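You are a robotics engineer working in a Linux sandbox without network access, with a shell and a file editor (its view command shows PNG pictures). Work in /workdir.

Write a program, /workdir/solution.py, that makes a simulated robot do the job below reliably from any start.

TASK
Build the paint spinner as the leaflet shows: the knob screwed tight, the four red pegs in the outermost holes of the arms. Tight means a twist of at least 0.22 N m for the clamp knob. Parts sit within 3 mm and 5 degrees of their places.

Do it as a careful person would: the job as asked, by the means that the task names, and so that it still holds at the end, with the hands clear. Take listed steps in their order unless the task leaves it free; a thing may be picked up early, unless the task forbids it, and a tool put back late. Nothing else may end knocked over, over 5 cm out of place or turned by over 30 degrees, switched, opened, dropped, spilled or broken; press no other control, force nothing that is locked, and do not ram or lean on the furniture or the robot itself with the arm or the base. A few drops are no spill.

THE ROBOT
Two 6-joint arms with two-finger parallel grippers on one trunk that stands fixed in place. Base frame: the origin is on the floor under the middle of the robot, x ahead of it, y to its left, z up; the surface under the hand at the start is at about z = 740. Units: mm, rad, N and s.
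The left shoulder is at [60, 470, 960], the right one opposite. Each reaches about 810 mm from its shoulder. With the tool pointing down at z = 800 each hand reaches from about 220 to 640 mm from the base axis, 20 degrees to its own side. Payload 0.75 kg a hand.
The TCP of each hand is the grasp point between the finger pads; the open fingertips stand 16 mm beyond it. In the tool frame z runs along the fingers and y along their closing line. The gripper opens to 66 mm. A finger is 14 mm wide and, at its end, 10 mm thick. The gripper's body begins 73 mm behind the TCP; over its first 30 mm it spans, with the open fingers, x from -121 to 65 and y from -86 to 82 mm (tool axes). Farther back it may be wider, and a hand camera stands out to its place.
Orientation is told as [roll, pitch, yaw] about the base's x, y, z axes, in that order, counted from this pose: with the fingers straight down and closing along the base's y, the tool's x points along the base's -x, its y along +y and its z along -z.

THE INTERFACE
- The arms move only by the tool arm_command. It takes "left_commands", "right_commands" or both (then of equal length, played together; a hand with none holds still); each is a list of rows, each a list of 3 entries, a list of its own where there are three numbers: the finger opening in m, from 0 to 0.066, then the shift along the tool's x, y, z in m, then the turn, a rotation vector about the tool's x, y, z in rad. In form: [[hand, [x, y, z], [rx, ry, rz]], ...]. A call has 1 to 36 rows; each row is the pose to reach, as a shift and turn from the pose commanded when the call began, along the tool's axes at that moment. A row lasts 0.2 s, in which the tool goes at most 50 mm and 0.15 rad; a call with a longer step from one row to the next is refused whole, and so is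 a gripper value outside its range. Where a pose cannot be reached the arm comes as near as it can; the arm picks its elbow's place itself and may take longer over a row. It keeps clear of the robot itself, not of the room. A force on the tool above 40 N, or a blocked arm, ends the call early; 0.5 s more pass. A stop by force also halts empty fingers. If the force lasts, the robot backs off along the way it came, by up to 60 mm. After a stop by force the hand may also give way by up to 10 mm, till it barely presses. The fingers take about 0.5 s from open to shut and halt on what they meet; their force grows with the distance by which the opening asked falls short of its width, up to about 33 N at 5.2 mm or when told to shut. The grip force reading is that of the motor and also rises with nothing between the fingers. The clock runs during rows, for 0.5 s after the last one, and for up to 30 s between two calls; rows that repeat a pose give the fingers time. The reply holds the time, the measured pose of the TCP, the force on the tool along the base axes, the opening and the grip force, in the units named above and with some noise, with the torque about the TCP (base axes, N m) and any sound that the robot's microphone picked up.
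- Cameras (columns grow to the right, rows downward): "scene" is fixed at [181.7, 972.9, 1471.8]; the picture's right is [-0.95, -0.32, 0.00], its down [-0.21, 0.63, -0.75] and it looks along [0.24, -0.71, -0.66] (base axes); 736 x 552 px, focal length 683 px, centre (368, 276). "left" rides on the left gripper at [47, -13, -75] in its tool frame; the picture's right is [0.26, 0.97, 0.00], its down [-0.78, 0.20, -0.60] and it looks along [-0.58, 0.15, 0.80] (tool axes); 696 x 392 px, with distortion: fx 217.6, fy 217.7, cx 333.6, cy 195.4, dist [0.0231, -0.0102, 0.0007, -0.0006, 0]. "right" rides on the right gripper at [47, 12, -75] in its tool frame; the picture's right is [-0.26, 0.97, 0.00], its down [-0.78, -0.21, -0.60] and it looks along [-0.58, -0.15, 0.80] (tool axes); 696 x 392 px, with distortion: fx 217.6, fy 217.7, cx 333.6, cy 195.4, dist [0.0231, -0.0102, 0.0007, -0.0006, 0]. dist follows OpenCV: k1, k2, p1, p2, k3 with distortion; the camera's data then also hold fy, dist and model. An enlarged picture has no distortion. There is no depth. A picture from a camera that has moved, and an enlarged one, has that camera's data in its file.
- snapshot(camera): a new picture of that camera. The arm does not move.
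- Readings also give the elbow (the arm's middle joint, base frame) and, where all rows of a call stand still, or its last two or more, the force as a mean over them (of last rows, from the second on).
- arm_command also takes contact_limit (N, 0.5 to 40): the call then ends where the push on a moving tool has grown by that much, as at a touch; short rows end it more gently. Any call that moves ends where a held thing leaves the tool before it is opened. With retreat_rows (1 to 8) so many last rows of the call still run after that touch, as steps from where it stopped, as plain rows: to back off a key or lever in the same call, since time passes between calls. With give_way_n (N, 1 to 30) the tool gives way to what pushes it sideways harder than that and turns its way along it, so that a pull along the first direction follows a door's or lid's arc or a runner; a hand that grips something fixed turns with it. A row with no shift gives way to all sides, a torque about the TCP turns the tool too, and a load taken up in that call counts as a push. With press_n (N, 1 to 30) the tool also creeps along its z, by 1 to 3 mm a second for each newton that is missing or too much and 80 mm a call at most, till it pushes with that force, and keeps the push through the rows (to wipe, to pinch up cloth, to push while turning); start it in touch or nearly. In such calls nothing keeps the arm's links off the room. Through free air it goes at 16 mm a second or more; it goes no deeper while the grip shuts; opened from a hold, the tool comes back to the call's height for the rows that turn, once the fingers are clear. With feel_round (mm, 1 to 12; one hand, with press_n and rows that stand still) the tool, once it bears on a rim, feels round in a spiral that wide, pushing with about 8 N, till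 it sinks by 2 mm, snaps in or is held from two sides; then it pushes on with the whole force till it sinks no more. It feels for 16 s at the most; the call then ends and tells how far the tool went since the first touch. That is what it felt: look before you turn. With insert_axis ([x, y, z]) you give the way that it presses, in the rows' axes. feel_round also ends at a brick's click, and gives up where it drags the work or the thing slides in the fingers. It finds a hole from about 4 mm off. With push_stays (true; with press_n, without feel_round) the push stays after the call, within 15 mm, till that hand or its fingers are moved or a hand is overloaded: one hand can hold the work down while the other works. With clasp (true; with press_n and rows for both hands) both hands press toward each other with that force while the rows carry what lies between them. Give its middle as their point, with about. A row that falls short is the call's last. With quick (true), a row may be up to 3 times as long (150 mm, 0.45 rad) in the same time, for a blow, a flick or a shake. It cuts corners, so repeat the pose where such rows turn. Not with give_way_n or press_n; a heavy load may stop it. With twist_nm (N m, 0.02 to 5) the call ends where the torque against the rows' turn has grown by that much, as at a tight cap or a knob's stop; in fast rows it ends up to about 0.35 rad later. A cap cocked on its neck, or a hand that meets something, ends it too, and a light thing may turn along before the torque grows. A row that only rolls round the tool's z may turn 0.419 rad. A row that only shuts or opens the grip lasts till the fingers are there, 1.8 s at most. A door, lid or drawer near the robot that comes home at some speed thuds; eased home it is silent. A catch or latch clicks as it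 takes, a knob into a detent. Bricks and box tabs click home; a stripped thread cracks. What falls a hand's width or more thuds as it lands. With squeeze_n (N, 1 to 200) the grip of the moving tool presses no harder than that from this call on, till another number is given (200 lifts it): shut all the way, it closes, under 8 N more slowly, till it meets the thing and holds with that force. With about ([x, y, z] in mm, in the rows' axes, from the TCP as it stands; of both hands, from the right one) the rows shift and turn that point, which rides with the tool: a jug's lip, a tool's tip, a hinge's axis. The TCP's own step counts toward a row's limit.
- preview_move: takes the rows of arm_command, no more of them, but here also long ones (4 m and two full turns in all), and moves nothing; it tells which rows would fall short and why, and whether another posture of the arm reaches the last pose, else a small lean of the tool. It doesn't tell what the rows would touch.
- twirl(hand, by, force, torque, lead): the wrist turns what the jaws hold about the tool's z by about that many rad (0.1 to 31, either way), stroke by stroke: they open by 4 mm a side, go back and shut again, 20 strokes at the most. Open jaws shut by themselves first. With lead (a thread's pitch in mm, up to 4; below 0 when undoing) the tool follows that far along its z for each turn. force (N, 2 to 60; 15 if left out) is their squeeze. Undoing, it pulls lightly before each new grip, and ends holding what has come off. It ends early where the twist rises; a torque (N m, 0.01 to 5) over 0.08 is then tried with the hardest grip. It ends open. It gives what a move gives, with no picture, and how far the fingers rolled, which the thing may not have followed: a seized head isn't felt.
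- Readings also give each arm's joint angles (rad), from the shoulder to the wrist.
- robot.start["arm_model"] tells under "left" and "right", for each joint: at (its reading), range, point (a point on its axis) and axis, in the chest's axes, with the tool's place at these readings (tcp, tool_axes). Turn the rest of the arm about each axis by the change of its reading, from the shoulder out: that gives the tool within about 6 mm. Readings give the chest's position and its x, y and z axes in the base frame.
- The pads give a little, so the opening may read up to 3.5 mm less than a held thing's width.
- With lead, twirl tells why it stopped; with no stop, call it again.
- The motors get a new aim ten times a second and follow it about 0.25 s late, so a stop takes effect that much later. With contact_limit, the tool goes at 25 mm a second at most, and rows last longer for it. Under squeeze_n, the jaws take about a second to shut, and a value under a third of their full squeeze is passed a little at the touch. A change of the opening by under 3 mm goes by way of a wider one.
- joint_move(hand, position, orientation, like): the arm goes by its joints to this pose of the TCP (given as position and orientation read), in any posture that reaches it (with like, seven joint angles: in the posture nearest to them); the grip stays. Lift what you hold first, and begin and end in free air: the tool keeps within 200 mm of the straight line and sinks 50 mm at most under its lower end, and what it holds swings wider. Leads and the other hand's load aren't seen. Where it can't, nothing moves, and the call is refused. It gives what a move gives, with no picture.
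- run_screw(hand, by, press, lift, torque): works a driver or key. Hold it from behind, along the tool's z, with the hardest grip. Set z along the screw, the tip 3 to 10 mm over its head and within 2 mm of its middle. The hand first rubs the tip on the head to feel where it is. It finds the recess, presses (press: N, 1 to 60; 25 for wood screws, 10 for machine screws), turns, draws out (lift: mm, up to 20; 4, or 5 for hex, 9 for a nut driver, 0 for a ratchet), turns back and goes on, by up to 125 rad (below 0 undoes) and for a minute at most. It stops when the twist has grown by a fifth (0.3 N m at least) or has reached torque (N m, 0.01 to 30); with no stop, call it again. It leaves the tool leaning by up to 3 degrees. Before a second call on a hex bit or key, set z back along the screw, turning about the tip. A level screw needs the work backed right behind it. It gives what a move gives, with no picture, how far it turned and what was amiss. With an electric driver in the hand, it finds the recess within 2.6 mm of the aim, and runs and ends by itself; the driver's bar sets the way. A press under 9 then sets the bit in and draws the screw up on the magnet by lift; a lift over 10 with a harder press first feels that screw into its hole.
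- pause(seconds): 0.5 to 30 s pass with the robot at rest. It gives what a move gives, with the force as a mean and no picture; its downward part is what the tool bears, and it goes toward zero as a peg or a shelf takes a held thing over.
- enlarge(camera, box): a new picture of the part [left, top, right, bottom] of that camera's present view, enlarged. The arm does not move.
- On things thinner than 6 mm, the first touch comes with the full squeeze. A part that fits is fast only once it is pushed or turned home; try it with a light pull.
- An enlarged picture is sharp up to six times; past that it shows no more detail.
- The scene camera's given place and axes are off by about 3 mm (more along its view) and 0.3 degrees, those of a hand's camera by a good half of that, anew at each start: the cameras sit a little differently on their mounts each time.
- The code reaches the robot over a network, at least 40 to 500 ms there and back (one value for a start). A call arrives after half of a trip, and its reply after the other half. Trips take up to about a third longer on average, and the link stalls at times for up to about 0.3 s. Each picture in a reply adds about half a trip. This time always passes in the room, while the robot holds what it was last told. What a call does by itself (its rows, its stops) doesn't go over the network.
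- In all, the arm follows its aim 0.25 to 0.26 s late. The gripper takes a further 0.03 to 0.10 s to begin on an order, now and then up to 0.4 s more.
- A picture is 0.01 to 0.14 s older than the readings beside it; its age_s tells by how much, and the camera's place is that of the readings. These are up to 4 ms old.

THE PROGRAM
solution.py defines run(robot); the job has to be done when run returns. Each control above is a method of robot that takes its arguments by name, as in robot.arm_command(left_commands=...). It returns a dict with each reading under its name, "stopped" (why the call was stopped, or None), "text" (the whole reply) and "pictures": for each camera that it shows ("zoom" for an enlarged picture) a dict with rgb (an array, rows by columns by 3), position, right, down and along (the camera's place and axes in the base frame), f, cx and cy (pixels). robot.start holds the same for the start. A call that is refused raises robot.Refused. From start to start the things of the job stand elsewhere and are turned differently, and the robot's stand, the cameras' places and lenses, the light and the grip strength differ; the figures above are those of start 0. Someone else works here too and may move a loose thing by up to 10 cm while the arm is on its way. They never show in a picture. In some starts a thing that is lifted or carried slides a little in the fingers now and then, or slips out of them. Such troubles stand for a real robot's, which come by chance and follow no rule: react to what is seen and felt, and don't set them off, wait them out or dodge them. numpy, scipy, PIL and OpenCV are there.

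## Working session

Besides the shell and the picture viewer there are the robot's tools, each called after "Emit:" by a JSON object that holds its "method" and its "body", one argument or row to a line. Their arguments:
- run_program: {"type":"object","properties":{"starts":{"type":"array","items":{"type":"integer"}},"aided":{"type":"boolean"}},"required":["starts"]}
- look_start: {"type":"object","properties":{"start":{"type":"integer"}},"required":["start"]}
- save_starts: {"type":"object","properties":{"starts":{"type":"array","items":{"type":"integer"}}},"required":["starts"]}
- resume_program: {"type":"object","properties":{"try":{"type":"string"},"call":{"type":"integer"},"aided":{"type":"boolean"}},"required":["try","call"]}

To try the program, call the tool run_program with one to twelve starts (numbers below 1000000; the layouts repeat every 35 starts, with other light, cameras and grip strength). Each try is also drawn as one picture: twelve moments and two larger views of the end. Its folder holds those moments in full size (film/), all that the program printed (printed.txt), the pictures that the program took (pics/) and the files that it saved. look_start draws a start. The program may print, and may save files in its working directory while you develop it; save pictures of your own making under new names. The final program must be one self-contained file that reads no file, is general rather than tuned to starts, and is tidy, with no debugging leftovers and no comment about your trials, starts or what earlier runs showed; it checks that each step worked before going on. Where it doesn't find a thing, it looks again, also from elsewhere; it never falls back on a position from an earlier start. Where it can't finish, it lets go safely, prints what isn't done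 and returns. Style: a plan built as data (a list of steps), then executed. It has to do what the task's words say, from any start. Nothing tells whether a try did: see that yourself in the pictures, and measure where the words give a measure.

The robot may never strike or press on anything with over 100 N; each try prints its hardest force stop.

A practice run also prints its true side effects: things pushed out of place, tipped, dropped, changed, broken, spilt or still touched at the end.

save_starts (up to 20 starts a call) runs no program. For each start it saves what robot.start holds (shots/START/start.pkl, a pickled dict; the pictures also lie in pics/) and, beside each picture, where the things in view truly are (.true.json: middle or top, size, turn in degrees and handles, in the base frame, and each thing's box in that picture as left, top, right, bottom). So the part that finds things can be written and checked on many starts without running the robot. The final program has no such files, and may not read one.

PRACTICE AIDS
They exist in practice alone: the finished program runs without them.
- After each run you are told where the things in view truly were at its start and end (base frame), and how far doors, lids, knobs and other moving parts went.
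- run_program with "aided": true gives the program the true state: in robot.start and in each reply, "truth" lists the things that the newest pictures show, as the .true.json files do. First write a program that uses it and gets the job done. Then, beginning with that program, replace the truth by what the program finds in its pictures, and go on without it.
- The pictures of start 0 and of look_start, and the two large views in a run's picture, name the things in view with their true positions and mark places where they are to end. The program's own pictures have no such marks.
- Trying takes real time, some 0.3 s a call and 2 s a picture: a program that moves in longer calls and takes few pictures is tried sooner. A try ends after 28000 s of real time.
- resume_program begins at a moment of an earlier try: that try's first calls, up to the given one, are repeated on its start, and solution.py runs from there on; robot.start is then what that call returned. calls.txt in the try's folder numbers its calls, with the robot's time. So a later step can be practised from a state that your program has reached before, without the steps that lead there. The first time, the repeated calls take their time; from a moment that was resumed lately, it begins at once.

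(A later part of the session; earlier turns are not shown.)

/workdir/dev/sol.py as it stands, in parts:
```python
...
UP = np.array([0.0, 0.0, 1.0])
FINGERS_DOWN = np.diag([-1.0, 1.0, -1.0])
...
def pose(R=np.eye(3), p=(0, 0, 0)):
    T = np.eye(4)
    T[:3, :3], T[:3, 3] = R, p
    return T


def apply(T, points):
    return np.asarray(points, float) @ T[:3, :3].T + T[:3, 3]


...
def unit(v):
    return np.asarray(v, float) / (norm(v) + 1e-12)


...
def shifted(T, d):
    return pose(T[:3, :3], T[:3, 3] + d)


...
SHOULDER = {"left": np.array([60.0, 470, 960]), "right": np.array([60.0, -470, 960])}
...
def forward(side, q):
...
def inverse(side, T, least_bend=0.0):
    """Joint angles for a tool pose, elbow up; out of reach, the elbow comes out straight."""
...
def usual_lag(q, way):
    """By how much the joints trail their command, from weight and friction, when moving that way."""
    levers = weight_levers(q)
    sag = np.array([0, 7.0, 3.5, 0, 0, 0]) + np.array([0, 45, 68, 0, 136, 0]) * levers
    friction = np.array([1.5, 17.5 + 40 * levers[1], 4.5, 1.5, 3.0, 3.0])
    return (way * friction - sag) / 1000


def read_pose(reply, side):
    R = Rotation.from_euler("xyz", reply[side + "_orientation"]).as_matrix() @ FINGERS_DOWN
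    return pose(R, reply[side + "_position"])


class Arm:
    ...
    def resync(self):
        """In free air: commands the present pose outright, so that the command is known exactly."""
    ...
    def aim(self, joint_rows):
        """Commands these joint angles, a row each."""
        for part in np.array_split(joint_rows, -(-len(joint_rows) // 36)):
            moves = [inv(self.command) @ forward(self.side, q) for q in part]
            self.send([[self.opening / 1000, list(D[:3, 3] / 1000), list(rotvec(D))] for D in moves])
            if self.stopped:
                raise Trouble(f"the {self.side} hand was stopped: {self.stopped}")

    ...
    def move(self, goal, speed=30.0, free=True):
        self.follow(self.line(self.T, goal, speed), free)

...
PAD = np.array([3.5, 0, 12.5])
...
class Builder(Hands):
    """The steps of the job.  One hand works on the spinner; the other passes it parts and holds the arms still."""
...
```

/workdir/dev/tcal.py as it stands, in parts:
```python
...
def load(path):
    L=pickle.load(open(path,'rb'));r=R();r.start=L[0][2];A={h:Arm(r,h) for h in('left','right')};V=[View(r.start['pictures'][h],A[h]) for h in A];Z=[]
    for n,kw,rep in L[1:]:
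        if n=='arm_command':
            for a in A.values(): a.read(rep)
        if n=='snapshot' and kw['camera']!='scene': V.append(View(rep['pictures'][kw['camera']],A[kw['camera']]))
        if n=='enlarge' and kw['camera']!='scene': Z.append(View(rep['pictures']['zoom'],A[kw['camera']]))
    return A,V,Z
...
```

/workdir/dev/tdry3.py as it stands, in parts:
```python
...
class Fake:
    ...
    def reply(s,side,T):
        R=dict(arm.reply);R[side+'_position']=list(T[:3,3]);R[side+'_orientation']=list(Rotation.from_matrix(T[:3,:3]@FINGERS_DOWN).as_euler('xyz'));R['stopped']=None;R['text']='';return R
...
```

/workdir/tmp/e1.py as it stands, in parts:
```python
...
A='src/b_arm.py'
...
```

```bash
cd /workdir/dev && python -c "
from an import *
np.set_printoptions(precision=1,suppress=True,linewidth=200)
d=sorted(glob.glob('/workdir/runs/033*'))[0]
L=pickle.load(open(d+'/j.pkl','rb'))
for tag,q,p,o,t,C in L[:42]:
    R=Rotation.from_euler('xyz',o).as_matrix()@FINGERS_DOWN
    qq=inverse('left',pose(R,p))
    if tag=='go': q0=q;p0=p;o0=o;qq0=qq
    print(tag,'%.1f'%t,(q-q0)[[0,1,3,4,5,6]]*1000,'| ik',(qq-qq0)*1000,'| p',p-p0,(o-o0)*1000)
"

```

```text
go 5.4 [0. 0. 0. 0. 0. 0.] | ik [0. 0. 0. 0. 0. 0.] | p [0. 0. 0.] [0. 0. 0.]
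a_step 6.4 [ 0.  2.  2.  0. -4.  0.] | ik [ 0.4  2.   0.2  0.  -2.3  0.4] | p [ 0.3  0.  -1. ] [0. 0. 0.]
a_zero 7.4 [ 0.  2.  2.  0. -5.  0.] | ik [-0.1  1.7  1.8  1.1 -3.5 -0.5] | p [ 0.1  0.1 -1.3] [1. 0. 0.]
a_zero 8.4 [ 0.  2.  4.  0. -5.  0.] | ik [-0.5  3.2  0.9  1.  -2.  -0.9] | p [-0.1  0.  -1.7] [1. 2. 0.]
a_step 9.5 [ 0.  2.  6.  0. -7.  0.] | ik [-0.4  2.9  4.2  1.  -5.1 -0.8] | p [-0.4  0.3 -2.5] [1. 2. 0.]
a_zero 10.5 [ 0.  4.  6.  0. -7.  0.] | ik [-0.7  2.8  5.5  1.  -6.3 -1. ] | p [-0.6  0.3 -2.8] [1. 2. 0.]
a_zero 11.5 [ 0.  4.  7.  0. -7.  0.] | ik [-1.   3.4  6.3  1.  -7.7 -1.3] | p [-0.7  0.2 -3.3] [1. 2. 0.]
a_step 12.6 [  0.   4.   7.   0. -11.   0.] | ik [ -1.    3.1   8.2   1.1 -11.3  -1.4] | p [-0.6  0.1 -3.7] [1. 0. 0.]
a_zero 13.6 [  0.   4.   9.   0. -11.   0.] | ik [-0.7  4.2  7.1  1.  -9.3 -1. ] | p [-0.6  0.3 -3.9] [1. 2. 0.]
a_zero 14.6 [  0.   4.   9.   0. -12.   0.] | ik [ -0.6   4.2   8.3   1.  -10.4  -1. ] | p [-0.7  0.4 -4.2] [1. 2. 0.]
a_step 15.7 [  0.   7.   9.   0. -12.   0.] | ik [ -1.2   6.1   9.5   2.  -11.5  -1.9] | p [-1.   0.5 -5.4] [2. 4. 0.]
a_zero 16.7 [  0.   7.  11.   0. -12.   0.] | ik [ -1.3   6.7   9.1   2.  -10.8  -2. ] | p [-1.1  0.5 -5.6] [2. 5. 0.]
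a_zero 17.7 [  0.   7.  11.   0. -12.   0.] | ik [ -1.3   7.    9.4   2.  -11.3  -2. ] | p [-1.1  0.5 -5.8] [2. 5. 0.]
a_step 18.8 [  2.   9.  11.   0. -18.   0.] | ik [ -1.1   8.1  10.1   2.1 -16.1  -1.9] | p [-0.5  0.2 -6.5] [2. 2. 0.]
a_zero 19.8 [  2.   9.  11.   0. -18.   0.] | ik [ -1.1   8.   11.2   2.1 -17.2  -1.8] | p [-0.6  0.3 -6.8] [2. 2. 0.]
a_zero 20.8 [  2.   9.  11.   0. -18.   0.] | ik [ -1.3   9.   10.3   2.  -15.3  -2. ] | p [-0.8  0.3 -7. ] [2. 4. 0.]
a_step 22.1 [  0.   9.  13.   0. -19.   0.] | ik [ -1.4   9.   12.1   2.  -17.1  -2.1] | p [-1.   0.4 -7.5] [2. 4. 0.]
a_zero 23.1 [  0.   9.  13.   0. -19.   0.] | ik [ -1.5   8.7  13.7   2.  -18.4  -2.2] | p [-1.2  0.5 -7.8] [2. 4. 0.]
a_zero 24.1 [  0.  11.  13.   0. -19.   0.] | ik [ -1.2  11.4  11.8   1.9 -17.2  -1.9] | p [-1.   0.5 -8.5] [2. 6. 0.]
a_step 25.2 [  0.  11.  14.   0. -23.   0.] | ik [ -1.1  11.8  11.8   2.  -19.6  -1.8] | p [-0.6  0.3 -8.7] [2. 4. 0.]
a_zero 26.2 [  0.  11.  14.   0. -23.   0.] | ik [ -1.2  12.   12.7   2.  -20.6  -1.9] | p [-0.7  0.3 -9. ] [2. 4. 0.]
a_zero 27.2 [  2.  13.  14.   0. -23.   0.] | ik [ -1.2  12.4  12.8   1.9 -19.1  -1.9] | p [-1.   0.5 -9.2] [2. 6. 0.]
a_step 28.3 [  2.  13.  16.   0. -26.   0.] | ik [ -0.7  12.1  16.1   2.  -24.1  -1.5] | p [ -0.9   0.7 -10. ] [2. 4. 0.]
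a_zero 29.3 [  2.  13.  18.   0. -26.   0.] | ik [ -0.7  12.1  17.3   2.  -25.3  -1.4] | p [ -1.    0.8 -10.3] [2. 4. 0.]
a_zero 30.3 [  0.  13.  18.   0. -26.   0.] | ik [ -0.8  12.9  16.6   2.  -23.5  -1.5] | p [ -1.2   0.9 -10.5] [2. 6. 0.]
go 34.3 [0. 0. 0. 0. 0. 0.] | ik [0. 0. 0. 0. 0. 0.] | p [0. 0. 0.] [0. 0. 0.]
b_step1 35.1 [ 0.  2.  4.  0. -4.  0.] | ik [-0.   2.2  4.  -0.1 -5.1 -1. ] | p [-0.3  0.2 -2.1] [0. 1. 1.]
b_step1 36.0 [ 0.  4.  4.  0. -7.  0.] | ik [-0.2  3.4  3.4 -0.  -6.8 -0.2] | p [ 0.  -0.1 -2.5] [0. 0. 0.]
b_step1 36.8 [  0.   6.   4.   0. -11.   0.] | ik [  0.1   5.7   4.6  -0.  -10.3   0.1] | p [ 0.2 -0.1 -3.9] [0. 0. 0.]
b_step1 37.7 [  0.   7.   6.   0. -11.   0.] | ik [ 0.4  6.5  5.  -0.1 -9.6  0.4] | p [ 0.   0.2 -4.4] [0. 2. 0.]
b_step1 38.5 [  0.   9.   6.   0. -16.   0.] | ik [  0.1   9.5   5.8  -0.  -15.3   0.1] | p [ 0.5 -0.3 -6. ] [0. 0. 0.]
b_step1 39.3 [  2.   9.  13.   0. -21.   0.] | ik [ -0.3  10.3  12.1   2.  -19.4  -1. ] | p [-0.4  0.6 -8.1] [2. 3. 0.]
b_step1 40.2 [  2.  11.  14.   0. -21.   0.] | ik [ -0.4  10.3  12.8   2.  -20.1  -1.2] | p [-0.5  0.6 -8.3] [2. 3. 0.]
b_step1 41.1 [  2.  11.  16.   0. -25.   0.] | ik [ -0.2   9.6  16.6   2.1 -24.1  -0.9] | p [-0.7  0.9 -9. ] [2. 2. 0.]
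b_step1 42.0 [  2.  13.  16.   0. -25.   0.] | ik [ -0.8  11.3  17.    2.  -25.3  -1.5] | p [-0.9  0.7 -9.9] [2. 3. 0.]
b_step1 42.8 [  0.  14.  16.   0. -32.   0.] | ik [ -0.3  13.6  17.5   2.1 -31.   -1.1] | p [ -0.1   0.4 -11.1] [2. 0. 0.]
b_step1 43.6 [  0.  16.  18.   0. -35.   0.] | ik [ -0.7  16.6  17.2   2.1 -33.7  -1.5] | p [  0.1   0.  -12.4] [2. 0. 0.]
b_step1 44.5 [  0.  18.  23.   0. -39.   0.] | ik [ -0.4  17.3  22.6   2.1 -37.9  -1.2] | p [ -0.6   0.7 -14.2] [2. 2. 0.]
b_step1 45.3 [  2.  18.  23.   0. -41.   0.] | ik [ -0.5  16.9  24.4   2.2 -41.2  -1.3] | p [ -0.5   0.6 -14.5] [2. 0. 0.]
b_step1 46.1 [  2.  20.  25.   0. -44.   0.] | ik [ -0.7  18.9  24.7   2.1 -43.5  -1.5] | p [ -0.4   0.4 -15.5] [2. 0. 0.]
b_step1 47.0 [  2.  21.  25.   0. -46.   0.] | ik [ -0.5  21.2  24.4   2.2 -45.6  -1.3] | p [ -0.1   0.3 -16.5] [2. 0. 0.]
b_step1 47.8 [  2.  23.  25.   0. -49.   0.] | ik [ -0.8  23.   25.1   2.1 -48.   -1.6] | p [ -0.1   0.1 -17.5] [2. 0. 0.]
```

```bash
cd /workdir/dev && python -c "
from an import *
np.set_printoptions(precision=2,suppress=True,linewidth=200)
import collections
S=collections.defaultdict(list)
for d in sorted(glob.glob('/workdir/runs/033*')):
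  L=pickle.load(open(d+'/j.pkl','rb'))
  for a,b in zip(L,L[1:]):
    if b[0]=='go': continue
    u=unit((b[2]-SHOULDER['left'])*(1,1,0));v=np.cross(UP,u);D=b[2]-a[2]
    S[b[0],d[-2:]].append((D@u,D@v,D[2]))
for k in sorted(S): x=np.array(S[k]);print(k,x.mean(0),x.std(0),'in-plane',x[:,0].round(1) if k[0][0] in 'ac' else '')
"

```

```text
('a_step', '39') [ 0.11  0.02 -0.69] [0.35 0.15 0.51] in-plane [-0.2 -0.3 -0.2  0.6 -0.   0.6 -0.1  0.4]
('a_step', '58') [ 0.19  0.08 -0.7 ] [0.25 0.2  0.4 ] in-plane [ 0.1 -0.1  0.1  0.6 -0.1  0.3  0.3  0.4]
('a_step', 't0') [ 0.06  0.06 -0.7 ] [0.35 0.1  0.3 ] in-plane [ 0.2 -0.4  0.1 -0.3  0.7 -0.2  0.4 -0. ]
('a_zero', '39') [-0.13 -0.01 -0.33] [0.1  0.15 0.11] in-plane [-0.3 -0.  -0.1  0.  -0.1 -0.1 -0.2 -0.3 -0.1 -0.1 -0.1 -0.3 -0.1 -0.1 -0.3 -0.1]
('a_zero', '58') [-0.16 -0.02 -0.39] [0.12 0.16 0.14] in-plane [-0.3 -0.2 -0.1 -0.2  0.  -0.1 -0.3 -0.4 -0.2 -0.1  0.  -0.1 -0.1  0.1 -0.2 -0.2]
('a_zero', 't0') [-0.13 -0.03 -0.31] [0.11 0.09 0.13] in-plane [-0.2 -0.1 -0.2 -0.  -0.1 -0.1 -0.1  0.  -0.1 -0.2 -0.2  0.2 -0.1 -0.4 -0.1 -0.2]
('b_step1', '39') [-0.12  0.04 -1.04] [0.44 0.17 0.59] in-plane 
('b_step1', '58') [ 0.01  0.05 -0.98] [0.34 0.15 0.39] in-plane 
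('b_step1', 't0') [-0.01  0.   -1.09] [0.54 0.15 0.58] in-plane 
('c_step5', '39') [-0.07 -0.   -0.88] [0.19 0.18 0.48] in-plane [-0.3 -0.3 -0.3  0.3  0.   0.1 -0.  -0.2 -0.   0.2 -0.2 -0.2  0.  -0.4 -0.1  0.2]
('c_step5', '58') [-0.09  0.05 -1.08] [0.31 0.31 0.51] in-plane [-0.4 -0.3  0.5 -0.3  0.1  0.2  0.2 -0.6 -0.  -0.2 -0.2  0.4  0.   0.  -0.6 -0.2]
('c_step5', 't0') [-0.05 -0.01 -1.01] [0.39 0.17 0.51] in-plane [ 0.3 -0.3 -0.5  0.2  0.4 -0.8 -0.3  0.1  0.7  0.3 -0.  -0.4 -0.4  0.1 -0.3  0.4]
('d_jm', '39') [-0.02 -0.   -0.98] [0.31 0.11 0.44] in-plane 
('d_jm', '58') [-0.04 -0.03 -1.02] [0.34 0.22 0.35] in-plane 
('d_jm', 't0') [ 0.06  0.   -0.81] [0.28 0.18 0.52] in-plane 
('e_limit', '39') [-0.05 -0.01 -0.98] [0.35 0.19 0.54] in-plane 
('e_limit', '58') [ 0.06  0.01 -0.99] [0.31 0.12 0.53] in-plane 
('e_limit', 't0') [-0.02 -0.01 -1.04] [0.29 0.2  0.41] in-plane 
('f_quick', '39') [-0.05 -0.   -1.06] [0.3  0.12 0.4 ] in-plane 
('f_quick', '58') [ 0.02 -0.03 -1.01] [0.29 0.14 0.47] in-plane 
('f_quick', 't0') [-0.01 -0.01 -0.96] [0.27 0.16 0.45] in-plane 
('g_move', '39') [-0.25 -0.03 -1.61] [0.39 0.16 0.73] in-plane 
('g_move', '58') [-0.25  0.05 -1.73] [0.33 0.16 0.91] in-plane 
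('g_move', 't0') [-0.31  0.03 -1.79] [0.47 0.12 1.33] in-plane 
```

```bash
cd /workdir/dev && python -c "
from an import *
np.set_printoptions(precision=2,suppress=True,linewidth=200)
R=pickle.load(open('/workdir/tmp/entry.pkl','rb'))
print(len(R))
for n,e,V,s in R[::3]:
    x=s[0];print(n,e,x['q'],x['tool'][:3,3].round(),'ang',int(np.degrees(np.arccos(abs(x['out']@x['sh'])))),len(s))
"; sed -n 1,60p ../src/c_view.py; cat ../build.py
```

```text
50
032_start39 617 [-0.76  0.68  1.23  0.28  1.22  1.66] [472. 151. 863.] ang 2 5
032_start39 848 [-0.49  0.42  1.65  0.11  1.06  0.43] [457. 281. 868.] ang 80 5
032_start45 687 [-0.8   0.31  1.85  0.05  0.87 -0.76] [360. 175. 864.] ang 36 3
032_start51 593 [-0.59  0.94  0.7   0.1   1.42 -1.24] [560. 164. 868.] ang 6 4
032_start51 839 [-0.41  0.69  1.19  0.04  1.37  0.49] [514. 281. 863.] ang 87 6
032_start55 734 [-0.76  0.55  1.45  0.1   1.16 -1.8 ] [420. 155. 864.] ang 18 7
032_start57 647 [-0.65  0.45  1.61  0.02  1.07  1.35] [419. 202. 864.] ang 9 6
032_start57 854 [-0.41  0.1   2.15 -0.01  0.72  0.07] [384. 329. 866.] ang 85 6
032_start58 795 [-0.58  0.44  1.62 -0.01  1.12  0.89] [430. 223. 867.] ang 50 6
032_start58 929 [-0.61  0.08  2.19  0.    0.91 -0.74] [317. 289. 864.] ang 35 10
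032_start70 638 [-0.89  0.04  2.23 -0.01  0.89  1.21] [247. 239. 864.] ang 32 6
032_start70 865 [-0.51  0.2   2.01 -0.    0.95  0.03] [369. 296. 863.] ang 78 6
032_start75 806 [-0.67  0.3   1.88 -0.02  0.92 -1.59] [367. 225. 859.] ang 17 4
032_start75 1012 [-0.44  0.51  1.51 -0.01  1.09  0.18] [482. 273. 861.] ang 83 6
032_start79 815 [-0.81  0.5   1.53  0.04  1.12 -0.66] [388. 134. 863.] ang 49 4
032_start81 855 [-0.61  0.25  1.93  0.02  0.95 -1.33] [371. 254. 866.] ang 0 4
032_start81 1079 [-0.47  0.63  1.3   0.1   1.34  0.59] [495. 269. 864.] ang 80 2


# ---------------------------------------------------------------- pictures

# Cross-sections of a finger in tool axes: z, its two x, and its two faces (y from the pad outward).
FINGER = np.array([(16, -0.9, 8.9, -0.3, 1.6), (-38, -19.5, 20.2, 4.6, 23.1), (-44, -22, 26, 4.6, 25),
                   (-54, -25, 28, 5.3, 26), (-58, -22, 22, 5.5, 26), (-73, -19, 19, 6, 28)])
PAD = np.array([3.5, 0, 12.5])


def camera_pose(picture):
    u, _, v = np.linalg.svd(np.array([picture["right"], picture["down"], picture["along"]]).T)
    return pose(u @ v, picture["position"])


def sample(image, pixels):
    return cv2.remap(image, pixels.astype(np.float32), None, cv2.INTER_LINEAR, borderMode=cv2.BORDER_REPLICATE)


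def grain(image, faint=5.0):
    """At each pixel the direction across the edge there, doubled, as a complex number; near 0 without an edge."""
    gx, gy = (cv2.Sobel(image, cv2.CV_32F, k, 1 - k, scale=1 / 8) for k in (1, 0))
    xx, xy, yy = (cv2.transform(a * b, np.ones((1, 3))) for a, b in ((gx, gx), (gx, gy), (gy, gy)))
    return np.dstack([xx - yy, 2 * xy]) / (xx + yy + faint ** 2)[..., None]


def likeness(rgb, brightness, colour):
    """How like a colour each pixel is, from 0 to 1.  A colour is log red/green, log green/blue
    and the log brightness over that of the whole picture."""
    r, g, b = np.moveaxis(np.log(rgb.astype(np.float32) + 8), -1, 0)
    chroma = ((r - g - colour[0]) ** 2 + (g - b - colour[1]) ** 2) / (0.08 + 0.2 * norm(colour[:2])) ** 2
    return np.exp(-0.5 * (chroma + (((r + g + b) / 3 - np.log(brightness + 8) - colour[2]) / 0.35) ** 2))


class View:
    """A picture from a hand's camera, placed by that arm's calibration."""

    def __init__(self, picture, arm):
        self.arm = arm
        self.rgb = picture["rgb"]
        self.size = np.array(self.rgb.shape[1::-1])
        self.focal = np.float32([picture["f"], picture.get("fy", picture["f"])])
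        self.centre = np.float32([picture["cx"], picture["cy"]]) - 0.5
        self.dist = np.float32(picture.get("dist", np.zeros(5)))
        self.q = inverse(arm.side, camera_pose(picture) @ inv(arm.given_mount))
        self.width = arm.width
        self.screens = []
        self.place()
        self.brightness = np.median(self.rgb[self.room > 3][::7].mean(1))

    def place(self):
        self.tool = self.arm.pose_at(self.q)
        self.T = self.tool @ self.arm.mount
        self.eye = self.T[:3, 3]
        free = np.pad(np.ones(self.size[::-1] - 4, np.uint8), 2)
        for sign, k in itertools.product((-1, 1), range(len(FINGER) - 1)):
            corners = [(x, sign * (self.width / 2 + y), cut[0]) for cut in FINGER[k:k + 2] for x in cut[1:3] for y in cut[3:]]
            outline = cv2.convexHull(self.project(apply(self.tool, corners)).round().astype(np.int32))
            cv2.fillConvexPoly(free, outline, 0)
        self.room = cv2.distanceTransform(free, cv2.DIST_L2, 3)
#!/usr/bin/env python3
"""build.py [dev files...]: concatenates src/*.py (+ dev files) into solution.py; also writes dev/sol.py (src only) for imports"""
import sys,glob
s=''.join(open(f).read() for f in sorted(glob.glob('/workdir/src/*.py')))
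open('/workdir/dev/sol.py','w').write(s)
open('/workdir/solution.py','w').write(s+''.join('\n'+open(f).read() for f in sys.argv[1:]))
compile(open('/workdir/solution.py').read(),'solution.py','exec')
```

```bash
cd /workdir && cat > tmp/exp_k.py <<'EOF'


import pickle
def run(robot):
    B=Builder(robot);A=B.arms[0];LOG=[];rng=np.random.default_rng(1)
    def rec(tag,want=0):
        LOG.append((tag,A.q.copy(),read_pose(A.reply,'left'),A.reply['time_s'],inverse('left',A.command),want))
    which=int(abs(robot.start['left_position'][0])*10)%3
    q=[[-0.76,0.68,1.23,0.28,1.22,1.66],[-0.58,0.44,1.62,0,1.12,0.89],[-0.61,0.12,2.1,0,0.91,-0.74]][which]
    home=shifted(forward('left',np.array(q)),28*UP);print(which)
    TIP=PAD+(0,0,22)
    def jac():
        return np.array([apply(forward('left',A.q+d),TIP)-apply(forward('left',A.q),TIP) for d in 1e-4*np.eye(6)]).T/1e-4
    def step(dq): A.aim([inverse('left',A.command)+dq]*2)
    def go(relax):
        A.move(shifted(home,25*UP));A.resync();A.move(home,6)
        if relax:
            c=A.q+usual_lag(A.q,0);c[1]=inverse('left',A.command)[1];A.aim([c]*2)
        rec('go')
    E=np.eye(6)
    try:
        go(1)
        for _ in range(12): step(E[1]*-0.7/jac()[2,1]);rec('1 j2 relaxed')
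        for k in range(6): step(E[1]*(0.7/jac()[2,1]-(k==0)*(usual_lag(A.q,1)-usual_lag(A.q,-1))[1]*0.7));rec('6 j2 up')
        go(0)
        for _ in range(12): step(E[1]*-0.7/jac()[2,1]);rec('2 j2 only')
        go(0)
        for _ in range(14): step(inverse('left',shifted(A.command,-0.35*UP))-inverse('left',A.command));rec('3 small')
        go(1)
        for _ in range(12):
            dq=np.zeros(6);J=jac();u=unit(J[:,4]*(1,1,0));dq[[1,4]]=np.linalg.solve(np.array([u@J,J[2]])[:,[1,4]],(0,-0.7));step(dq);rec('5 j2 j5')
        go(1);way=np.zeros(6)
        for _ in range(24):
            want=rng.choice([-1,1],2)*rng.uniform(0.3,0.9,2);dq=np.zeros(6);dq[[3,4]]=want/200
            fr=(usual_lag(A.q,1)-usual_lag(A.q,0));new=np.sign(dq);step(dq+(new-way)*fr);rec('4 wrist',(dq,way.copy()));way=new
        go(1)
        for _ in range(10): step(E[0]*0);rec('7 zero')
    finally: pickle.dump(LOG,open('j.pkl','wb'))
EOF
./build.py tmp/exp_k.py
```

```text
(no output)
```

Emit:
{"method": "run_program", "body": {
  "starts": [0,39,58,45,51,55],
  "aided": true
}}

```text
start 0: the program ran to its end; ended at 126 s after 112 calls; force stops 0; side effects: none; picture: runs/034_start0/film.png
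truly, at the start (base frame, mm): spinner foot middle [351.0, 153.0, 777.0], turned 6.0 degrees; splash bowl middle [455.0, 456.0, 788.0], turned 16.0 degrees; ball bearing middle [421.0, -148.0, 751.0], turned -161.0 degrees; spinner hub middle [310.0, -215.0, 772.0], turned 97.0 degrees; blue spinner arm middle [468.0, 30.0, 752.0], turned 175.0 degrees; orange spinner arm middle [495.0, -312.0, 752.0], turned -3.0 degrees; carrier peg middle [485.0, 169.0, 766.0], turned 154.0 degrees; carrier peg middle [590.0, -44.0, 766.0], turned -94.0 degrees; carrier peg middle [314.0, -14.0, 766.0], turned 11.0 degrees; carrier peg middle [610.0, 87.0, 766.0], turned -25.0 degrees; clamp knob middle [605.0, -177.0, 755.0], turned 69.0 degrees; spinner board middle [441.0, 133.0, 743.0], turned -91.0 degrees; peg holder middle [541.0, -159.0, 753.0], turned -91.0 degrees; spinner leaflet middle [747.0, 127.0, 873.0], turned -89.0 degrees
truly, at the end (base frame, mm): spinner foot middle [351.0, 153.0, 777.0], turned 6.0 degrees; splash bowl middle [455.0, 456.0, 788.0], turned 16.0 degrees; ball bearing middle [421.0, -148.0, 751.0], turned -161.0 degrees; spinner hub middle [310.0, -215.0, 772.0], turned 97.0 degrees; blue spinner arm middle [468.0, 30.0, 752.0], turned 175.0 degrees; orange spinner arm middle [495.0, -312.0, 752.0], turned -3.0 degrees; carrier peg middle [485.0, 169.0, 766.0], turned 154.0 degrees; carrier peg middle [590.0, -44.0, 766.0], turned -94.0 degrees; carrier peg middle [314.0, -14.0, 766.0], turned 11.0 degrees; carrier peg middle [610.0, 87.0, 766.0], turned -25.0 degrees; clamp knob middle [605.0, -177.0, 755.0], turned 69.0 degrees; spinner board middle [441.0, 133.0, 743.0], turned -91.0 degrees; peg holder middle [541.0, -159.0, 753.0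], turned -91.0 degrees; spinner leaflet middle [747.0, 127.0, 873.0], turned -89.0 degrees
1

start 39: the program ran to its end; ended at 141 s after 112 calls; force stops 0; side effects: none; picture: runs/034_start39/film.png
truly, at the start (base frame, mm): spinner foot middle [413.0, 181.0, 777.0], turned -153.0 degrees; splash bowl middle [426.0, 462.0, 788.0], turned 74.0 degrees; ball bearing middle [305.0, 2.0, 751.0], turned -169.0 degrees; spinner hub middle [312.0, -156.0, 772.0], turned 149.0 degrees; blue spinner arm middle [368.0, -145.0, 752.0], turned -90.0 degrees; orange spinner arm middle [423.0, -145.0, 752.0], turned -90.0 degrees; carrier peg middle [485.0, 68.0, 766.0], turned 117.0 degrees; carrier peg middle [351.0, 57.0, 766.0], turned -164.0 degrees; carrier peg middle [478.0, -21.0, 766.0], turned -7.0 degrees; carrier peg middle [274.0, -279.0, 766.0], turned 58.0 degrees; clamp knob middle [335.0, -299.0, 755.0], turned -23.0 degrees; spinner board middle [398.0, 145.0, 743.0], turned -90.0 degrees; peg holder middle [503.0, -145.0, 753.0], turned -90.0 degrees; spinner leaflet middle [695.0, 145.0, 873.0], turned -90.0 degrees
truly, at the end (base frame, mm): spinner foot middle [413.0, 181.0, 777.0], turned -153.0 degrees; splash bowl middle [426.0, 462.0, 788.0], turned 74.0 degrees; ball bearing middle [305.0, 2.0, 751.0], turned -169.0 degrees; spinner hub middle [312.0, -156.0, 772.0], turned 149.0 degrees; blue spinner arm middle [368.0, -145.0, 752.0], turned -90.0 degrees; orange spinner arm middle [423.0, -145.0, 752.0], turned -90.0 degrees; carrier peg middle [485.0, 68.0, 766.0], turned 117.0 degrees; carrier peg middle [351.0, 57.0, 766.0], turned -164.0 degrees; carrier peg middle [274.0, -279.0, 766.0], turned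 58.0 degrees; clamp knob middle [335.0, -299.0, 755.0], turned -23.0 degrees; spinner board middle [398.0, 145.0, 743.0], turned -90.0 degrees; peg holder middle [503.0, -145.0, 753.0], turned -90.0 degrees; spinner leaflet middle [695.0, 145.0, 873.0], turned -90.0 degrees
2

start 58: the program ran to its end; ended at 174 s after 112 calls; force stops 0; side effects: none; picture: runs/034_start58/film.png
truly, at the start (base frame, mm): spinner foot middle [380.0, 156.0, 777.0], turned 111.0 degrees; splash bowl middle [467.0, 524.0, 788.0], turned 20.0 degrees; ball bearing middle [315.0, -222.0, 751.0], turned 32.0 degrees; spinner hub middle [571.0, 110.0, 772.0], turned -8.0 degrees; blue spinner arm middle [418.0, -95.0, 752.0], turned -90.0 degrees; orange spinner arm middle [473.0, -95.0, 752.0], turned -90.0 degrees; carrier peg middle [627.0, -186.0, 766.0], turned 171.0 degrees; carrier peg middle [616.0, 49.0, 766.0], turned 95.0 degrees; carrier peg middle [501.0, 194.0, 766.0], turned -5.0 degrees; carrier peg middle [322.0, -82.0, 766.0], turned -132.0 degrees; clamp knob middle [316.0, -141.0, 755.0], turned 126.0 degrees; spinner board middle [448.0, 195.0, 743.0], turned -90.0 degrees; peg holder middle [553.0, -95.0, 753.0], turned -90.0 degrees
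truly, at the end (base frame, mm): spinner foot middle [380.0, 156.0, 777.0], turned 111.0 degrees; splash bowl middle [467.0, 524.0, 788.0], turned 20.0 degrees; ball bearing middle [315.0, -222.0, 751.0], turned 32.0 degrees; spinner hub middle [571.0, 110.0, 772.0], turned -8.0 degrees; blue spinner arm middle [418.0, -95.0, 752.0], turned -90.0 degrees; orange spinner arm middle [473.0, -95.0, 752.0], turned -90.0 degrees; carrier peg middle [627.0, -186.0, 766.0], turned 171.0 degrees; carrier peg middle [616.0, 49.0, 766.0], turned 95.0 degrees; carrier peg middle [501.0, 194.0, 766.0], turned -5.0 degrees; carrier peg middle [322.0, -82.0, 766.0], turned -132.0 degrees; clamp knob middle [316.0, -141.0, 755.0], turned 126.0 degrees; spinner board middle [448.0, 195.0, 743.0], turned -90.0 degrees; spinner leaflet middle [745.0, 195.0, 873.0], turned -90.0 degrees; peg holder middle [553.0, -95.0, 753.0], turned -90.0 degrees
0

start 45: the program ran to its end; ended at 125 s after 112 calls; force stops 0; side effects: none; picture: runs/034_start45/film.png
truly, at the start (base frame, mm): spinner foot middle [342.0, 261.0, 777.0], turned -89.0 degrees; splash bowl middle [423.0, 518.0, 788.0], turned 31.0 degrees; ball bearing middle [396.0, 128.0, 751.0], turned 135.0 degrees; spinner hub middle [317.0, 73.0, 772.0], turned 153.0 degrees; blue spinner arm middle [418.0, -95.0, 752.0], turned -90.0 degrees; orange spinner arm middle [468.0, -81.0, 752.0], turned 83.0 degrees; carrier peg middle [513.0, -91.0, 766.0], turned -83.0 degrees; carrier peg middle [392.0, -311.0, 760.0], turned -4.0 degrees; carrier peg middle [562.0, 61.0, 766.0], turned -40.0 degrees; carrier peg middle [361.0, 5.0, 766.0], turned -140.0 degrees; clamp knob middle [338.0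, -224.0, 755.0], turned -4.0 degrees; peg holder middle [553.0, -95.0, 753.0], turned -90.0 degrees; spinner board middle [448.0, 195.0, 743.0], turned -90.0 degrees
truly, at the end (base frame, mm): spinner foot middle [342.0, 261.0, 777.0], turned -89.0 degrees; splash bowl middle [423.0, 518.0, 788.0], turned 31.0 degrees; ball bearing middle [396.0, 128.0, 751.0], turned 135.0 degrees; spinner hub middle [317.0, 73.0, 772.0], turned 153.0 degrees; blue spinner arm middle [418.0, -95.0, 752.0], turned -90.0 degrees; orange spinner arm middle [468.0, -81.0, 752.0], turned 83.0 degrees; carrier peg middle [513.0, -91.0, 766.0], turned -83.0 degrees; carrier peg middle [392.0, -311.0, 760.0], turned -4.0 degrees; carrier peg middle [562.0, 61.0, 766.0], turned -40.0 degrees; carrier peg middle [361.0, 5.0, 766.0], turned -140.0 degrees; clamp knob middle [338.0, -224.0, 755.0], turned -4.0 degrees; spinner board middle [448.0, 195.0, 743.0], turned -90.0 degrees; peg holder middle [553.0, -95.0, 753.0], turned -90.0 degrees; spinner leaflet middle [751.0, 208.0, 873.0], turned -90.0 degrees
2

start 51: the program ran to its end; ended at 148 s after 112 calls; force stops 0; side effects: none; picture: runs/034_start51/film.png
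truly, at the start (base frame, mm): spinner foot middle [514.0, 153.0, 777.0], turned 177.0 degrees; splash bowl middle [403.0, 522.0, 788.0], turned -40.0 degrees; ball bearing middle [312.0, 156.0, 751.0], turned -21.0 degrees; spinner hub middle [327.0, -10.0, 772.0], turned -172.0 degrees; blue spinner arm middle [418.0, -95.0, 752.0], turned -90.0 degrees; orange spinner arm middle [504.0, -324.0, 746.0], turned -8.0 degrees; carrier peg middle [457.0, 300.0, 766.0], turned 81.0 degrees; carrier peg middle [297.0, -250.0, 766.0], turned -70.0 degrees; carrier peg middle [404.0, 59.0, 766.0], turned 35.0 degrees; carrier peg middle [298.0, -308.0, 760.0], turned -34.0 degrees; clamp knob middle [610.0, -152.0, 755.0], turned -15.0 degrees; spinner board middle [448.0, 195.0, 743.0], turned -90.0 degrees; peg holder middle [553.0, -95.0, 753.0], turned -90.0 degrees; spinner leaflet middle [744.0, 181.0, 873.0], turned -90.0 degrees
truly, at the end (base frame, mm): spinner foot middle [514.0, 153.0, 777.0], turned 177.0 degrees; splash bowl middle [403.0, 522.0, 788.0], turned -40.0 degrees; ball bearing middle [312.0, 156.0, 751.0], turned -21.0 degrees; spinner hub middle [327.0, -10.0, 772.0], turned -172.0 degrees; blue spinner arm middle [418.0, -95.0, 752.0], turned -90.0 degrees; orange spinner arm middle [504.0, -324.0, 746.0], turned -8.0 degrees; carrier peg middle [457.0, 300.0, 766.0], turned 81.0 degrees; carrier peg middle [297.0, -250.0, 766.0], turned -70.0 degrees; carrier peg middle [404.0, 59.0, 766.0], turned 35.0 degrees; carrier peg middle [298.0, -308.0, 760.0], turned -34.0 degrees; clamp knob middle [610.0, -152.0, 755.0], turned -15.0 degrees; spinner board middle [448.0, 195.0, 743.0], turned -90.0 degrees; peg holder middle [553.0, -95.0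, 753.0], turned -90.0 degrees; spinner leaflet middle [744.0, 181.0, 873.0], turned -90.0 degrees
2

start 55: the program ran to its end; ended at 143 s after 112 calls; force stops 0; side effects: none; picture: runs/034_start55/film.png
truly, at the start (base frame, mm): spinner foot middle [367.0, 94.0, 777.0], turned 25.0 degrees; splash bowl middle [389.0, 449.0, 788.0], turned -178.0 degrees; ball bearing middle [313.0, -121.0, 751.0], turned -91.0 degrees; spinner hub middle [516.0, 49.0, 772.0], turned 92.0 degrees; blue spinner arm middle [408.0, -199.0, 752.0], turned -91.0 degrees; orange spinner arm middle [463.0, -200.0, 752.0], turned -91.0 degrees; carrier peg middle [378.0, -64.0, 766.0], turned 174.0 degrees; carrier peg middle [333.0, -262.0, 766.0], turned -107.0 degrees; carrier peg middle [555.0, 98.0, 766.0], turned -70.0 degrees; carrier peg middle [323.0, -202.0, 766.0], turned 52.0 degrees; clamp knob middle [503.0, -339.0, 755.0], turned -92.0 degrees; peg holder middle [543.0, -201.0, 753.0], turned -91.0 degrees; spinner board middle [443.0, 91.0, 743.0], turned -91.0 degrees
truly, at the end (base frame, mm): spinner foot middle [367.0, 94.0, 777.0], turned 25.0 degrees; splash bowl middle [389.0, 449.0, 788.0], turned -178.0 degrees; ball bearing middle [313.0, -121.0, 751.0], turned -91.0 degrees; spinner hub middle [516.0, 49.0, 772.0], turned 92.0 degrees; blue spinner arm middle [408.0, -199.0, 752.0], turned -91.0 degrees; orange spinner arm middle [463.0, -200.0, 752.0], turned -91.0 degrees; carrier peg middle [378.0, -64.0, 766.0], turned 174.0 degrees; carrier peg middle [333.0, -262.0, 766.0], turned -107.0 degrees; carrier peg middle [555.0, 98.0, 766.0], turned -70.0 degrees; carrier peg middle [323.0, -202.0, 766.0], turned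 52.0 degrees; clamp knob middle [503.0, -339.0, 755.0], turned -92.0 degrees; spinner board middle [443.0, 91.0, 743.0], turned -91.0 degrees; spinner leaflet middle [745.0, 95.0, 873.0], turned -90.0 degrees; peg holder middle [543.0, -201.0, 753.0], turned -91.0 degrees
0
```

```bash
cd /workdir/dev; cat > jk.py <<'EOF'
from an import *
np.set_printoptions(precision=2,suppress=True,linewidth=220)
import collections
S=collections.defaultdict(list);W=[];TIP=PAD+(0,0,22)
for d in sorted(glob.glob('/workdir/runs/'+sys.argv[1])):
  L=pickle.load(open(d+'/j.pkl','rb'))
  for a,b in zip(L,L[1:]):
    if b[0]=='go': continue
    pa,pb=a[2][:3,3],b[2][:3,3]
    u=unit((pb-SHOULDER['left'])*(1,1,0));v=np.cross(UP,u);D=pb-pa
    C=forward('left',b[4])[:3,3]-forward('left',a[4])[:3,3]
    S[b[0],d[-2:]].append((D@u,D@v,D[2],C@u,C@v,C[2]))
    if b[0][0]=='4':
        dq,way=b[5];w=forward('left',a[1]+dq)[:3,3]-forward('left',a[1])[:3,3]
        W.append((w@u,D@u,np.sign(dq[4])==way[4],w@v,D@v,np.sign(dq[3])==way[3],D[2],d[-2:]=='t0'))
for k in sorted(S):
    x=np.array(S[k])
    if k[0][0]!='4': print(k,'cmd',x[1:,3:].mean(0),'went',x[:,:3].mean(0),'sd',x[:,:3].std(0),'in',x[:,0].round(1),'z',x[:,2].round(1))
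W=np.array(W,float)
for name,c in (('in',0),('cross',3)):
  for same in (1,0):
    x=W[W[:,c+2]==same];r=x[:,c+1]*np.sign(x[:,c])-abs(x[:,c]);print(name,'same' if same else 'rev',len(x),'excess mean %.2f sd %.2f'%(r.mean(),r.std()),np.percentile(r,[5,25,50,75,95]))
EOF
python jk.py '034*'
```

```text
('1 j2 relaxed', '39') cmd [-0.15 -0.   -0.71] went [-0.22  0.01 -0.66] sd [0.22 0.1  0.58] in [-0.5 -0.1 -0.3 -0.5  0.   0.  -0.1 -0.1 -0.2 -0.7 -0.1 -0.1] z [-0.5 -0.4 -0.5 -2.1 -0.2 -0.2 -1.  -0.2 -0.3 -1.2 -0.1 -1.2]
('1 j2 relaxed', '45') cmd [-0.15 -0.   -0.71] went [-0.17 -0.01 -0.69] sd [0.19 0.08 0.45] in [-0.1  0.  -0.3 -0.3  0.1 -0.3 -0.1 -0.5 -0.1 -0.4 -0.1  0.1] z [-0.4 -0.1 -0.9 -1.1 -0.4 -1.2 -0.2 -1.6 -0.3 -1.  -0.3 -0.8]
('1 j2 relaxed', '51') cmd [-0.15  0.   -0.71] went [-0.19 -0.01 -0.71] sd [0.19 0.08 0.68] in [-0.2 -0.1 -0.1 -0.5 -0.1 -0.5  0.  -0.1 -0.5 -0.1 -0.1  0. ] z [-1.5 -0.3 -0.2 -1.2 -0.1 -1.8 -0.1 -0.1 -1.5 -0.1 -1.5 -0.1]
('1 j2 relaxed', '55') cmd [-0.11  0.01 -0.7 ] went [-0.18 -0.01 -0.75] sd [0.48 0.24 0.6 ] in [-0.1 -0.3  0.1 -0.6 -1.2  0.6  0.4  0.   0.2 -0.5 -0.6 -0.1] z [-0.4 -0.6 -0.8 -1.5 -2.4 -0.3 -0.8 -0.5 -0.1 -0.8 -0.5 -0.3]
('1 j2 relaxed', '58') cmd [-0.1   0.01 -0.7 ] went [-0.17 -0.   -0.73] sd [0.61 0.1  1.03] in [-0.2 -0.  -0.3 -0.2  0.3 -2.   0.2  0.1 -0.1  0.   0.6 -0.5] z [-0.4 -0.6 -0.5 -0.4 -1.1 -4.   0.1 -0.1 -0.2 -0.3 -0.6 -0.7]
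('1 j2 relaxed', 't0') cmd [-0.12 -0.   -0.71] went [-0.2  -0.   -0.68] sd [0.52 0.06 1.06] in [-0.1 -0.1 -0.4 -1.2 -0.1  0.3  0.1  0.2 -1.4  0.2  0.1  0. ] z [-0.1 -0.3 -0.5 -2.6 -0.1 -0.2 -0.2 -0.5 -3.4  0.   0.  -0.2]
('2 j2 only', '39') cmd [-0.15  0.   -0.71] went [-0.24  0.01 -0.87] sd [0.28 0.11 0.66] in [-0.6 -0.3 -0.1 -0.4 -0.2  0.2 -0.7  0.1 -0.1 -0.2 -0.5  0. ] z [-0.8 -1.  -1.4 -1.2 -0.5 -1.3 -2.2  0.  -0.1 -0.3 -1.5 -0.1]
('2 j2 only', '45') cmd [-0.15  0.   -0.71] went [-0.24 -0.02 -0.77] sd [0.27 0.07 0.42] in [-0.5 -0.4  0.   0.4 -0.4 -0.2 -0.2 -0.2 -0.6 -0.1 -0.5 -0.1] z [-1.1 -0.9 -0.8 -0.4 -0.9 -0.3 -1.3 -0.2 -0.9 -0.8 -1.5 -0.1]
('2 j2 only', '51') cmd [-0.15 -0.   -0.71] went [-0.22  0.02 -0.74] sd [0.24 0.07 0.57] in [ 0.1 -0.7 -0.5  0.  -0.1 -0.5 -0.1 -0.1  0.  -0.2 -0.4 -0.1] z [-0.8 -1.  -1.8 -0.1 -0.2 -1.4 -0.2 -1.1 -0.3 -0.5 -1.4 -0.1]
('2 j2 only', '55') cmd [-0.11  0.01 -0.7 ] went [-0.1  -0.01 -0.82] sd [0.52 0.3  0.99] in [-0.2 -0.9  0.1  0.1  0.  -1.4  0.1  0.1 -0.   0.   0.3  0.7] z [-1.2 -1.8 -0.4 -0.7 -0.3 -3.7  0.1 -0.2 -0.2 -0.5 -0.5 -0.5]
('2 j2 only', '58') cmd [-0.11  0.01 -0.7 ] went [-0.11  0.04 -0.78] sd [0.19 0.27 0.73] in [ 0.2 -0.3 -0.5 -0.1 -0.2  0.1 -0.1  0.  -0.3  0.1 -0.1 -0.1] z [-1.7 -0.4 -2.  -1.5 -1.  -0.2 -0.2 -0.1 -1.8 -0.2 -0.3  0. ]
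('2 j2 only', 't0') cmd [-0.12 -0.   -0.71] went [-0.29  0.02 -0.88] sd [0.67 0.14 0.83] in [-0.1  0.  -1.2  0.3 -0.1 -1.4  0.1  0.1  0.1  0.   0.5 -1.6] z [-1.6 -0.3 -1.7 -0.7 -0.2 -2.4 -0.2  0.  -0.9 -0.1 -0.3 -2.2]
('3 small', '39') cmd [ 0.    0.   -0.35] went [-0.    0.03 -0.34] sd [0.2  0.14 0.23] in [-0.2  0.  -0.1  0.3 -0.3 -0.1  0.3  0.   0.2 -0.1  0.3 -0.2 -0.1  0. ] z [-0.3 -1.1 -0.2 -0.3 -0.1 -0.2 -0.3 -0.5 -0.4 -0.3 -0.2 -0.4 -0.2 -0.3]
('3 small', '45') cmd [ 0.    0.   -0.35] went [ 0.01  0.01 -0.34] sd [0.28 0.11 0.2 ] in [-0.1 -0.1  0.   0.5 -0.2 -0.1 -0.3 -0.1 -0.1  0.7 -0.2 -0.1 -0.   0.4] z [-0.4 -0.9 -0.2 -0.5 -0.2 -0.3 -0.3 -0.2 -0.2 -0.5 -0.3 -0.2 -0.1 -0.5]
('3 small', '51') cmd [ 0.    0.   -0.35] went [-0.09 -0.01 -0.37] sd [0.23 0.12 0.28] in [-0.1  0.2 -0.2 -0.2 -0.2  0.5 -0.5 -0.2 -0.2 -0.1  0.   0.   0.  -0.1] z [-0.3 -0.8 -0.3 -0.2 -0.3 -0.4 -0.4 -0.3 -0.2 -0.1 -0.3 -1.2 -0.2 -0.2]
('3 small', '55') cmd [ 0.   -0.   -0.35] went [-0.07  0.02 -0.41] sd [0.23 0.07 0.5 ] in [-0.1 -0.1  0.  -0.1 -0.1  0.3 -0.1  0.  -0.1  0.1 -0.1  0.1 -0.1 -0.8] z [-0.2 -0.2 -0.4 -0.2 -0.2 -0.2 -0.2 -0.4 -0.3 -0.4 -0.3 -0.2 -0.3 -2.2]
('3 small', '58') cmd [ 0.   -0.   -0.35] went [-0.08  0.09 -0.56] sd [0.22 0.22 0.37] in [-0.1 -0.3 -0.3 -0.1  0.4 -0.3 -0.4 -0.1  0.  -0.2 -0.2  0.1  0.1  0.2] z [-1.  -0.5 -0.5 -0.5 -1.7 -0.4 -0.5 -0.5 -0.3 -0.3 -0.5 -0.2 -0.3 -0.7]
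('3 small', 't0') cmd [-0.   -0.   -0.35] went [-0.09 -0.05 -0.53] sd [0.41 0.17 0.47] in [ 0.5 -0.2 -1.2 -0.1 -0.1  0.5 -0.1 -0.1  0.1 -0.2 -0.3 -0.1  0.4 -0.2] z [-1.3 -0.6 -1.3 -0.2 -0.2 -0.6 -1.5 -0.2 -0.2 -0.5 -0.3 -0.2 -0.1 -0.2]
('5 j2 j5', '39') cmd [ 0.04  0.   -0.71] went [-0.04  0.02 -0.64] sd [0.23 0.13 0.52] in [-0.1 -0.1 -0.   0.3 -0.2 -0.1 -0.5 -0.1  0.4 -0.3  0.1 -0.1] z [-0.2 -0.1 -0.1 -1.2 -0.2 -0.7 -0.7 -1.2 -1.6 -1.2  0.  -0.5]
('5 j2 j5', '45') cmd [ 0.04 -0.   -0.71] went [-0.05 -0.02 -0.62] sd [0.32 0.11 0.46] in [-0.2  0.1  0.1 -0.3 -0.5  0.1  0.5 -0.7  0.1 -0.1  0.2  0.1] z [-0.2 -0.2 -1.  -0.5 -0.8 -0.9 -0.8 -1.7  0.  -0.1 -0.7 -0.5]
('5 j2 j5', '51') cmd [ 0.04  0.   -0.71] went [-0.07 -0.01 -0.63] sd [0.28 0.14 0.71] in [-0.2 -0.1 -0.2 -0.3 -0.1 -0.5  0.   0.1  0.7 -0.1 -0.2  0.1] z [-0.2 -0.2 -0.1 -1.5 -0.1 -0.9 -0.3 -0.5 -1.  -0.2 -2.5 -0.1]
('5 j2 j5', '55') cmd [ 0.03 -0.01 -0.7 ] went [-0.03 -0.03 -0.55] sd [0.24 0.14 0.47] in [ 0.1 -0.2  0.1  0.1 -0.7  0.1 -0.1  0.  -0.1  0.3  0.1 -0.1] z [-0.5 -0.4 -0.3 -0.4 -1.   0.  -0.2 -0.2 -0.2 -0.9 -0.7 -1.8]
('5 j2 j5', '58') cmd [ 0.02 -0.01 -0.7 ] went [-0.05 -0.04 -0.95] sd [0.45 0.17 1.23] in [-0.1  0.  -0.1  0.   0.   0.4  0.1  0.1 -0.2 -1.4  0.3  0.2] z [-1.8 -0.2 -0.2 -0.5 -1.  -1.2 -0.6 -0.5 -0.5 -4.7 -0.1 -0.1]
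('5 j2 j5', 't0') cmd [ 0.03  0.   -0.7 ] went [-0.11  0.05 -0.72] sd [0.27 0.16 0.73] in [-0.1 -0.1  0.2 -0.1  0.4 -0.1 -0.2 -0.8  0.1  0.  -0.2 -0.3] z [-0.7 -0.2 -0.3 -0.4 -0.8 -0.3 -0.6 -2.9 -0.1 -0.2 -1.1 -1.1]
('6 j2 up', '39') cmd [0.14 0.   0.72] went [-0.09 -0.1   0.08] sd [0.07 0.29 0.12] in [-0.1 -0.1  0.  -0.1 -0.1 -0.2] z [-0.1  0.   0.   0.2  0.2  0.2]
('6 j2 up', '45') cmd [0.14 0.   0.72] went [-0.05 -0.04  0.08] sd [0.22 0.24 0.19] in [-0.4  0.  -0.1 -0.1  0.4 -0.1] z [-0.3  0.1  0.1  0.1  0.2  0.3]
('6 j2 up', '51') cmd [ 0.14 -0.    0.71] went [0.03 0.04 0.17] sd [0.16 0.12 0.15] in [-0.   0.  -0.1  0.3  0.2 -0.2] z [0.1 0.  0.2 0.3 0.  0.4]
('6 j2 up', '55') cmd [ 0.09 -0.01  0.71] went [0.07 0.1  0.55] sd [0.45 0.27 0.71] in [ 0.3 -0.1 -0.8  0.1  0.4  0.6] z [-0.5  0.2  0.3  0.5  1.8  1. ]
('6 j2 up', '58') cmd [ 0.09 -0.01  0.71] went [0.01 0.05 0.28] sd [0.38 0.06 0.24] in [-0.7  0.6  0.   0.1  0.1 -0.1] z [-0.2  0.4  0.2  0.3  0.5  0.5]
('6 j2 up', 't0') cmd [0.1  0.   0.71] went [ 0.13 -0.05  0.18] sd [0.24 0.16 0.11] in [ 0.3  0.5  0.   0.1 -0.3  0.1] z [0.  0.2 0.1 0.3 0.2 0.3]
('7 zero', '39') cmd [0. 0. 0.] went [-0.15  0.02 -0.16] sd [0.11 0.1  0.15] in [-0.  -0.2 -0.2 -0.4 -0.1 -0.1 -0.1 -0.  -0.1 -0.1] z [ 0.  -0.2 -0.2 -0.5 -0.2 -0.2 -0.1  0.1 -0.2 -0.1]
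('7 zero', '45') cmd [0. 0. 0.] went [-0.1  -0.01 -0.11] sd [0.09 0.06 0.14] in [-0.1 -0.3 -0.1 -0.1 -0.1  0.  -0.2  0.  -0.1 -0.1] z [-0.3  0.2 -0.1 -0.1 -0.2 -0.1 -0.3 -0.1 -0.1  0. ]
('7 zero', '51') cmd [0. 0. 0.] went [-0.12  0.01 -0.14] sd [0.05 0.08 0.05] in [-0.2 -0.1 -0.1 -0.1 -0.2 -0.1 -0.1 -0.1 -0.1 -0.1] z [-0.2 -0.1 -0.2 -0.2 -0.1 -0.2 -0.1 -0.1 -0.1 -0.1]
('7 zero', '55') cmd [ 0. -0. -0.] went [-0.09 -0.   -0.15] sd [0.11 0.11 0.1 ] in [-0.2 -0.3 -0.2  0.  -0.1 -0.1  0.   0.   0.   0. ] z [-0.4 -0.2 -0.2 -0.2 -0.1  0.  -0.1 -0.1 -0.1 -0.1]
('7 zero', '58') cmd [-0.  0. -0.] went [-0.02 -0.05 -0.16] sd [0.06 0.07 0.05] in [-0.   0.  -0.   0.1 -0.1  0.  -0.1 -0.1 -0.1  0. ] z [-0.2 -0.1 -0.2 -0.1 -0.2 -0.1 -0.2 -0.2 -0.1 -0.2]
('7 zero', 't0') cmd [-0. -0. -0.] went [-0.11  0.01 -0.12] sd [0.16 0.08 0.09] in [-0.1 -0.1 -0.5 -0.1 -0.1  0.   0.1  0.  -0.1 -0.1] z [-0.2 -0.2  0.1 -0.2 -0.1 -0.2 -0.1 -0.1 -0.1 -0.1]
in same 54 excess mean 0.13 sd 0.75 [-0.78 -0.45 -0.12  0.72  1.52]
in rev 90 excess mean -0.23 sd 0.61 [-1.01 -0.67 -0.32  0.09  0.92]
cross same 48 excess mean -0.02 sd 0.51 [-0.71 -0.48 -0.02  0.35  0.77]
cross rev 96 excess mean -0.23 sd 0.44 [-0.79 -0.53 -0.34 -0.06  0.77]
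```

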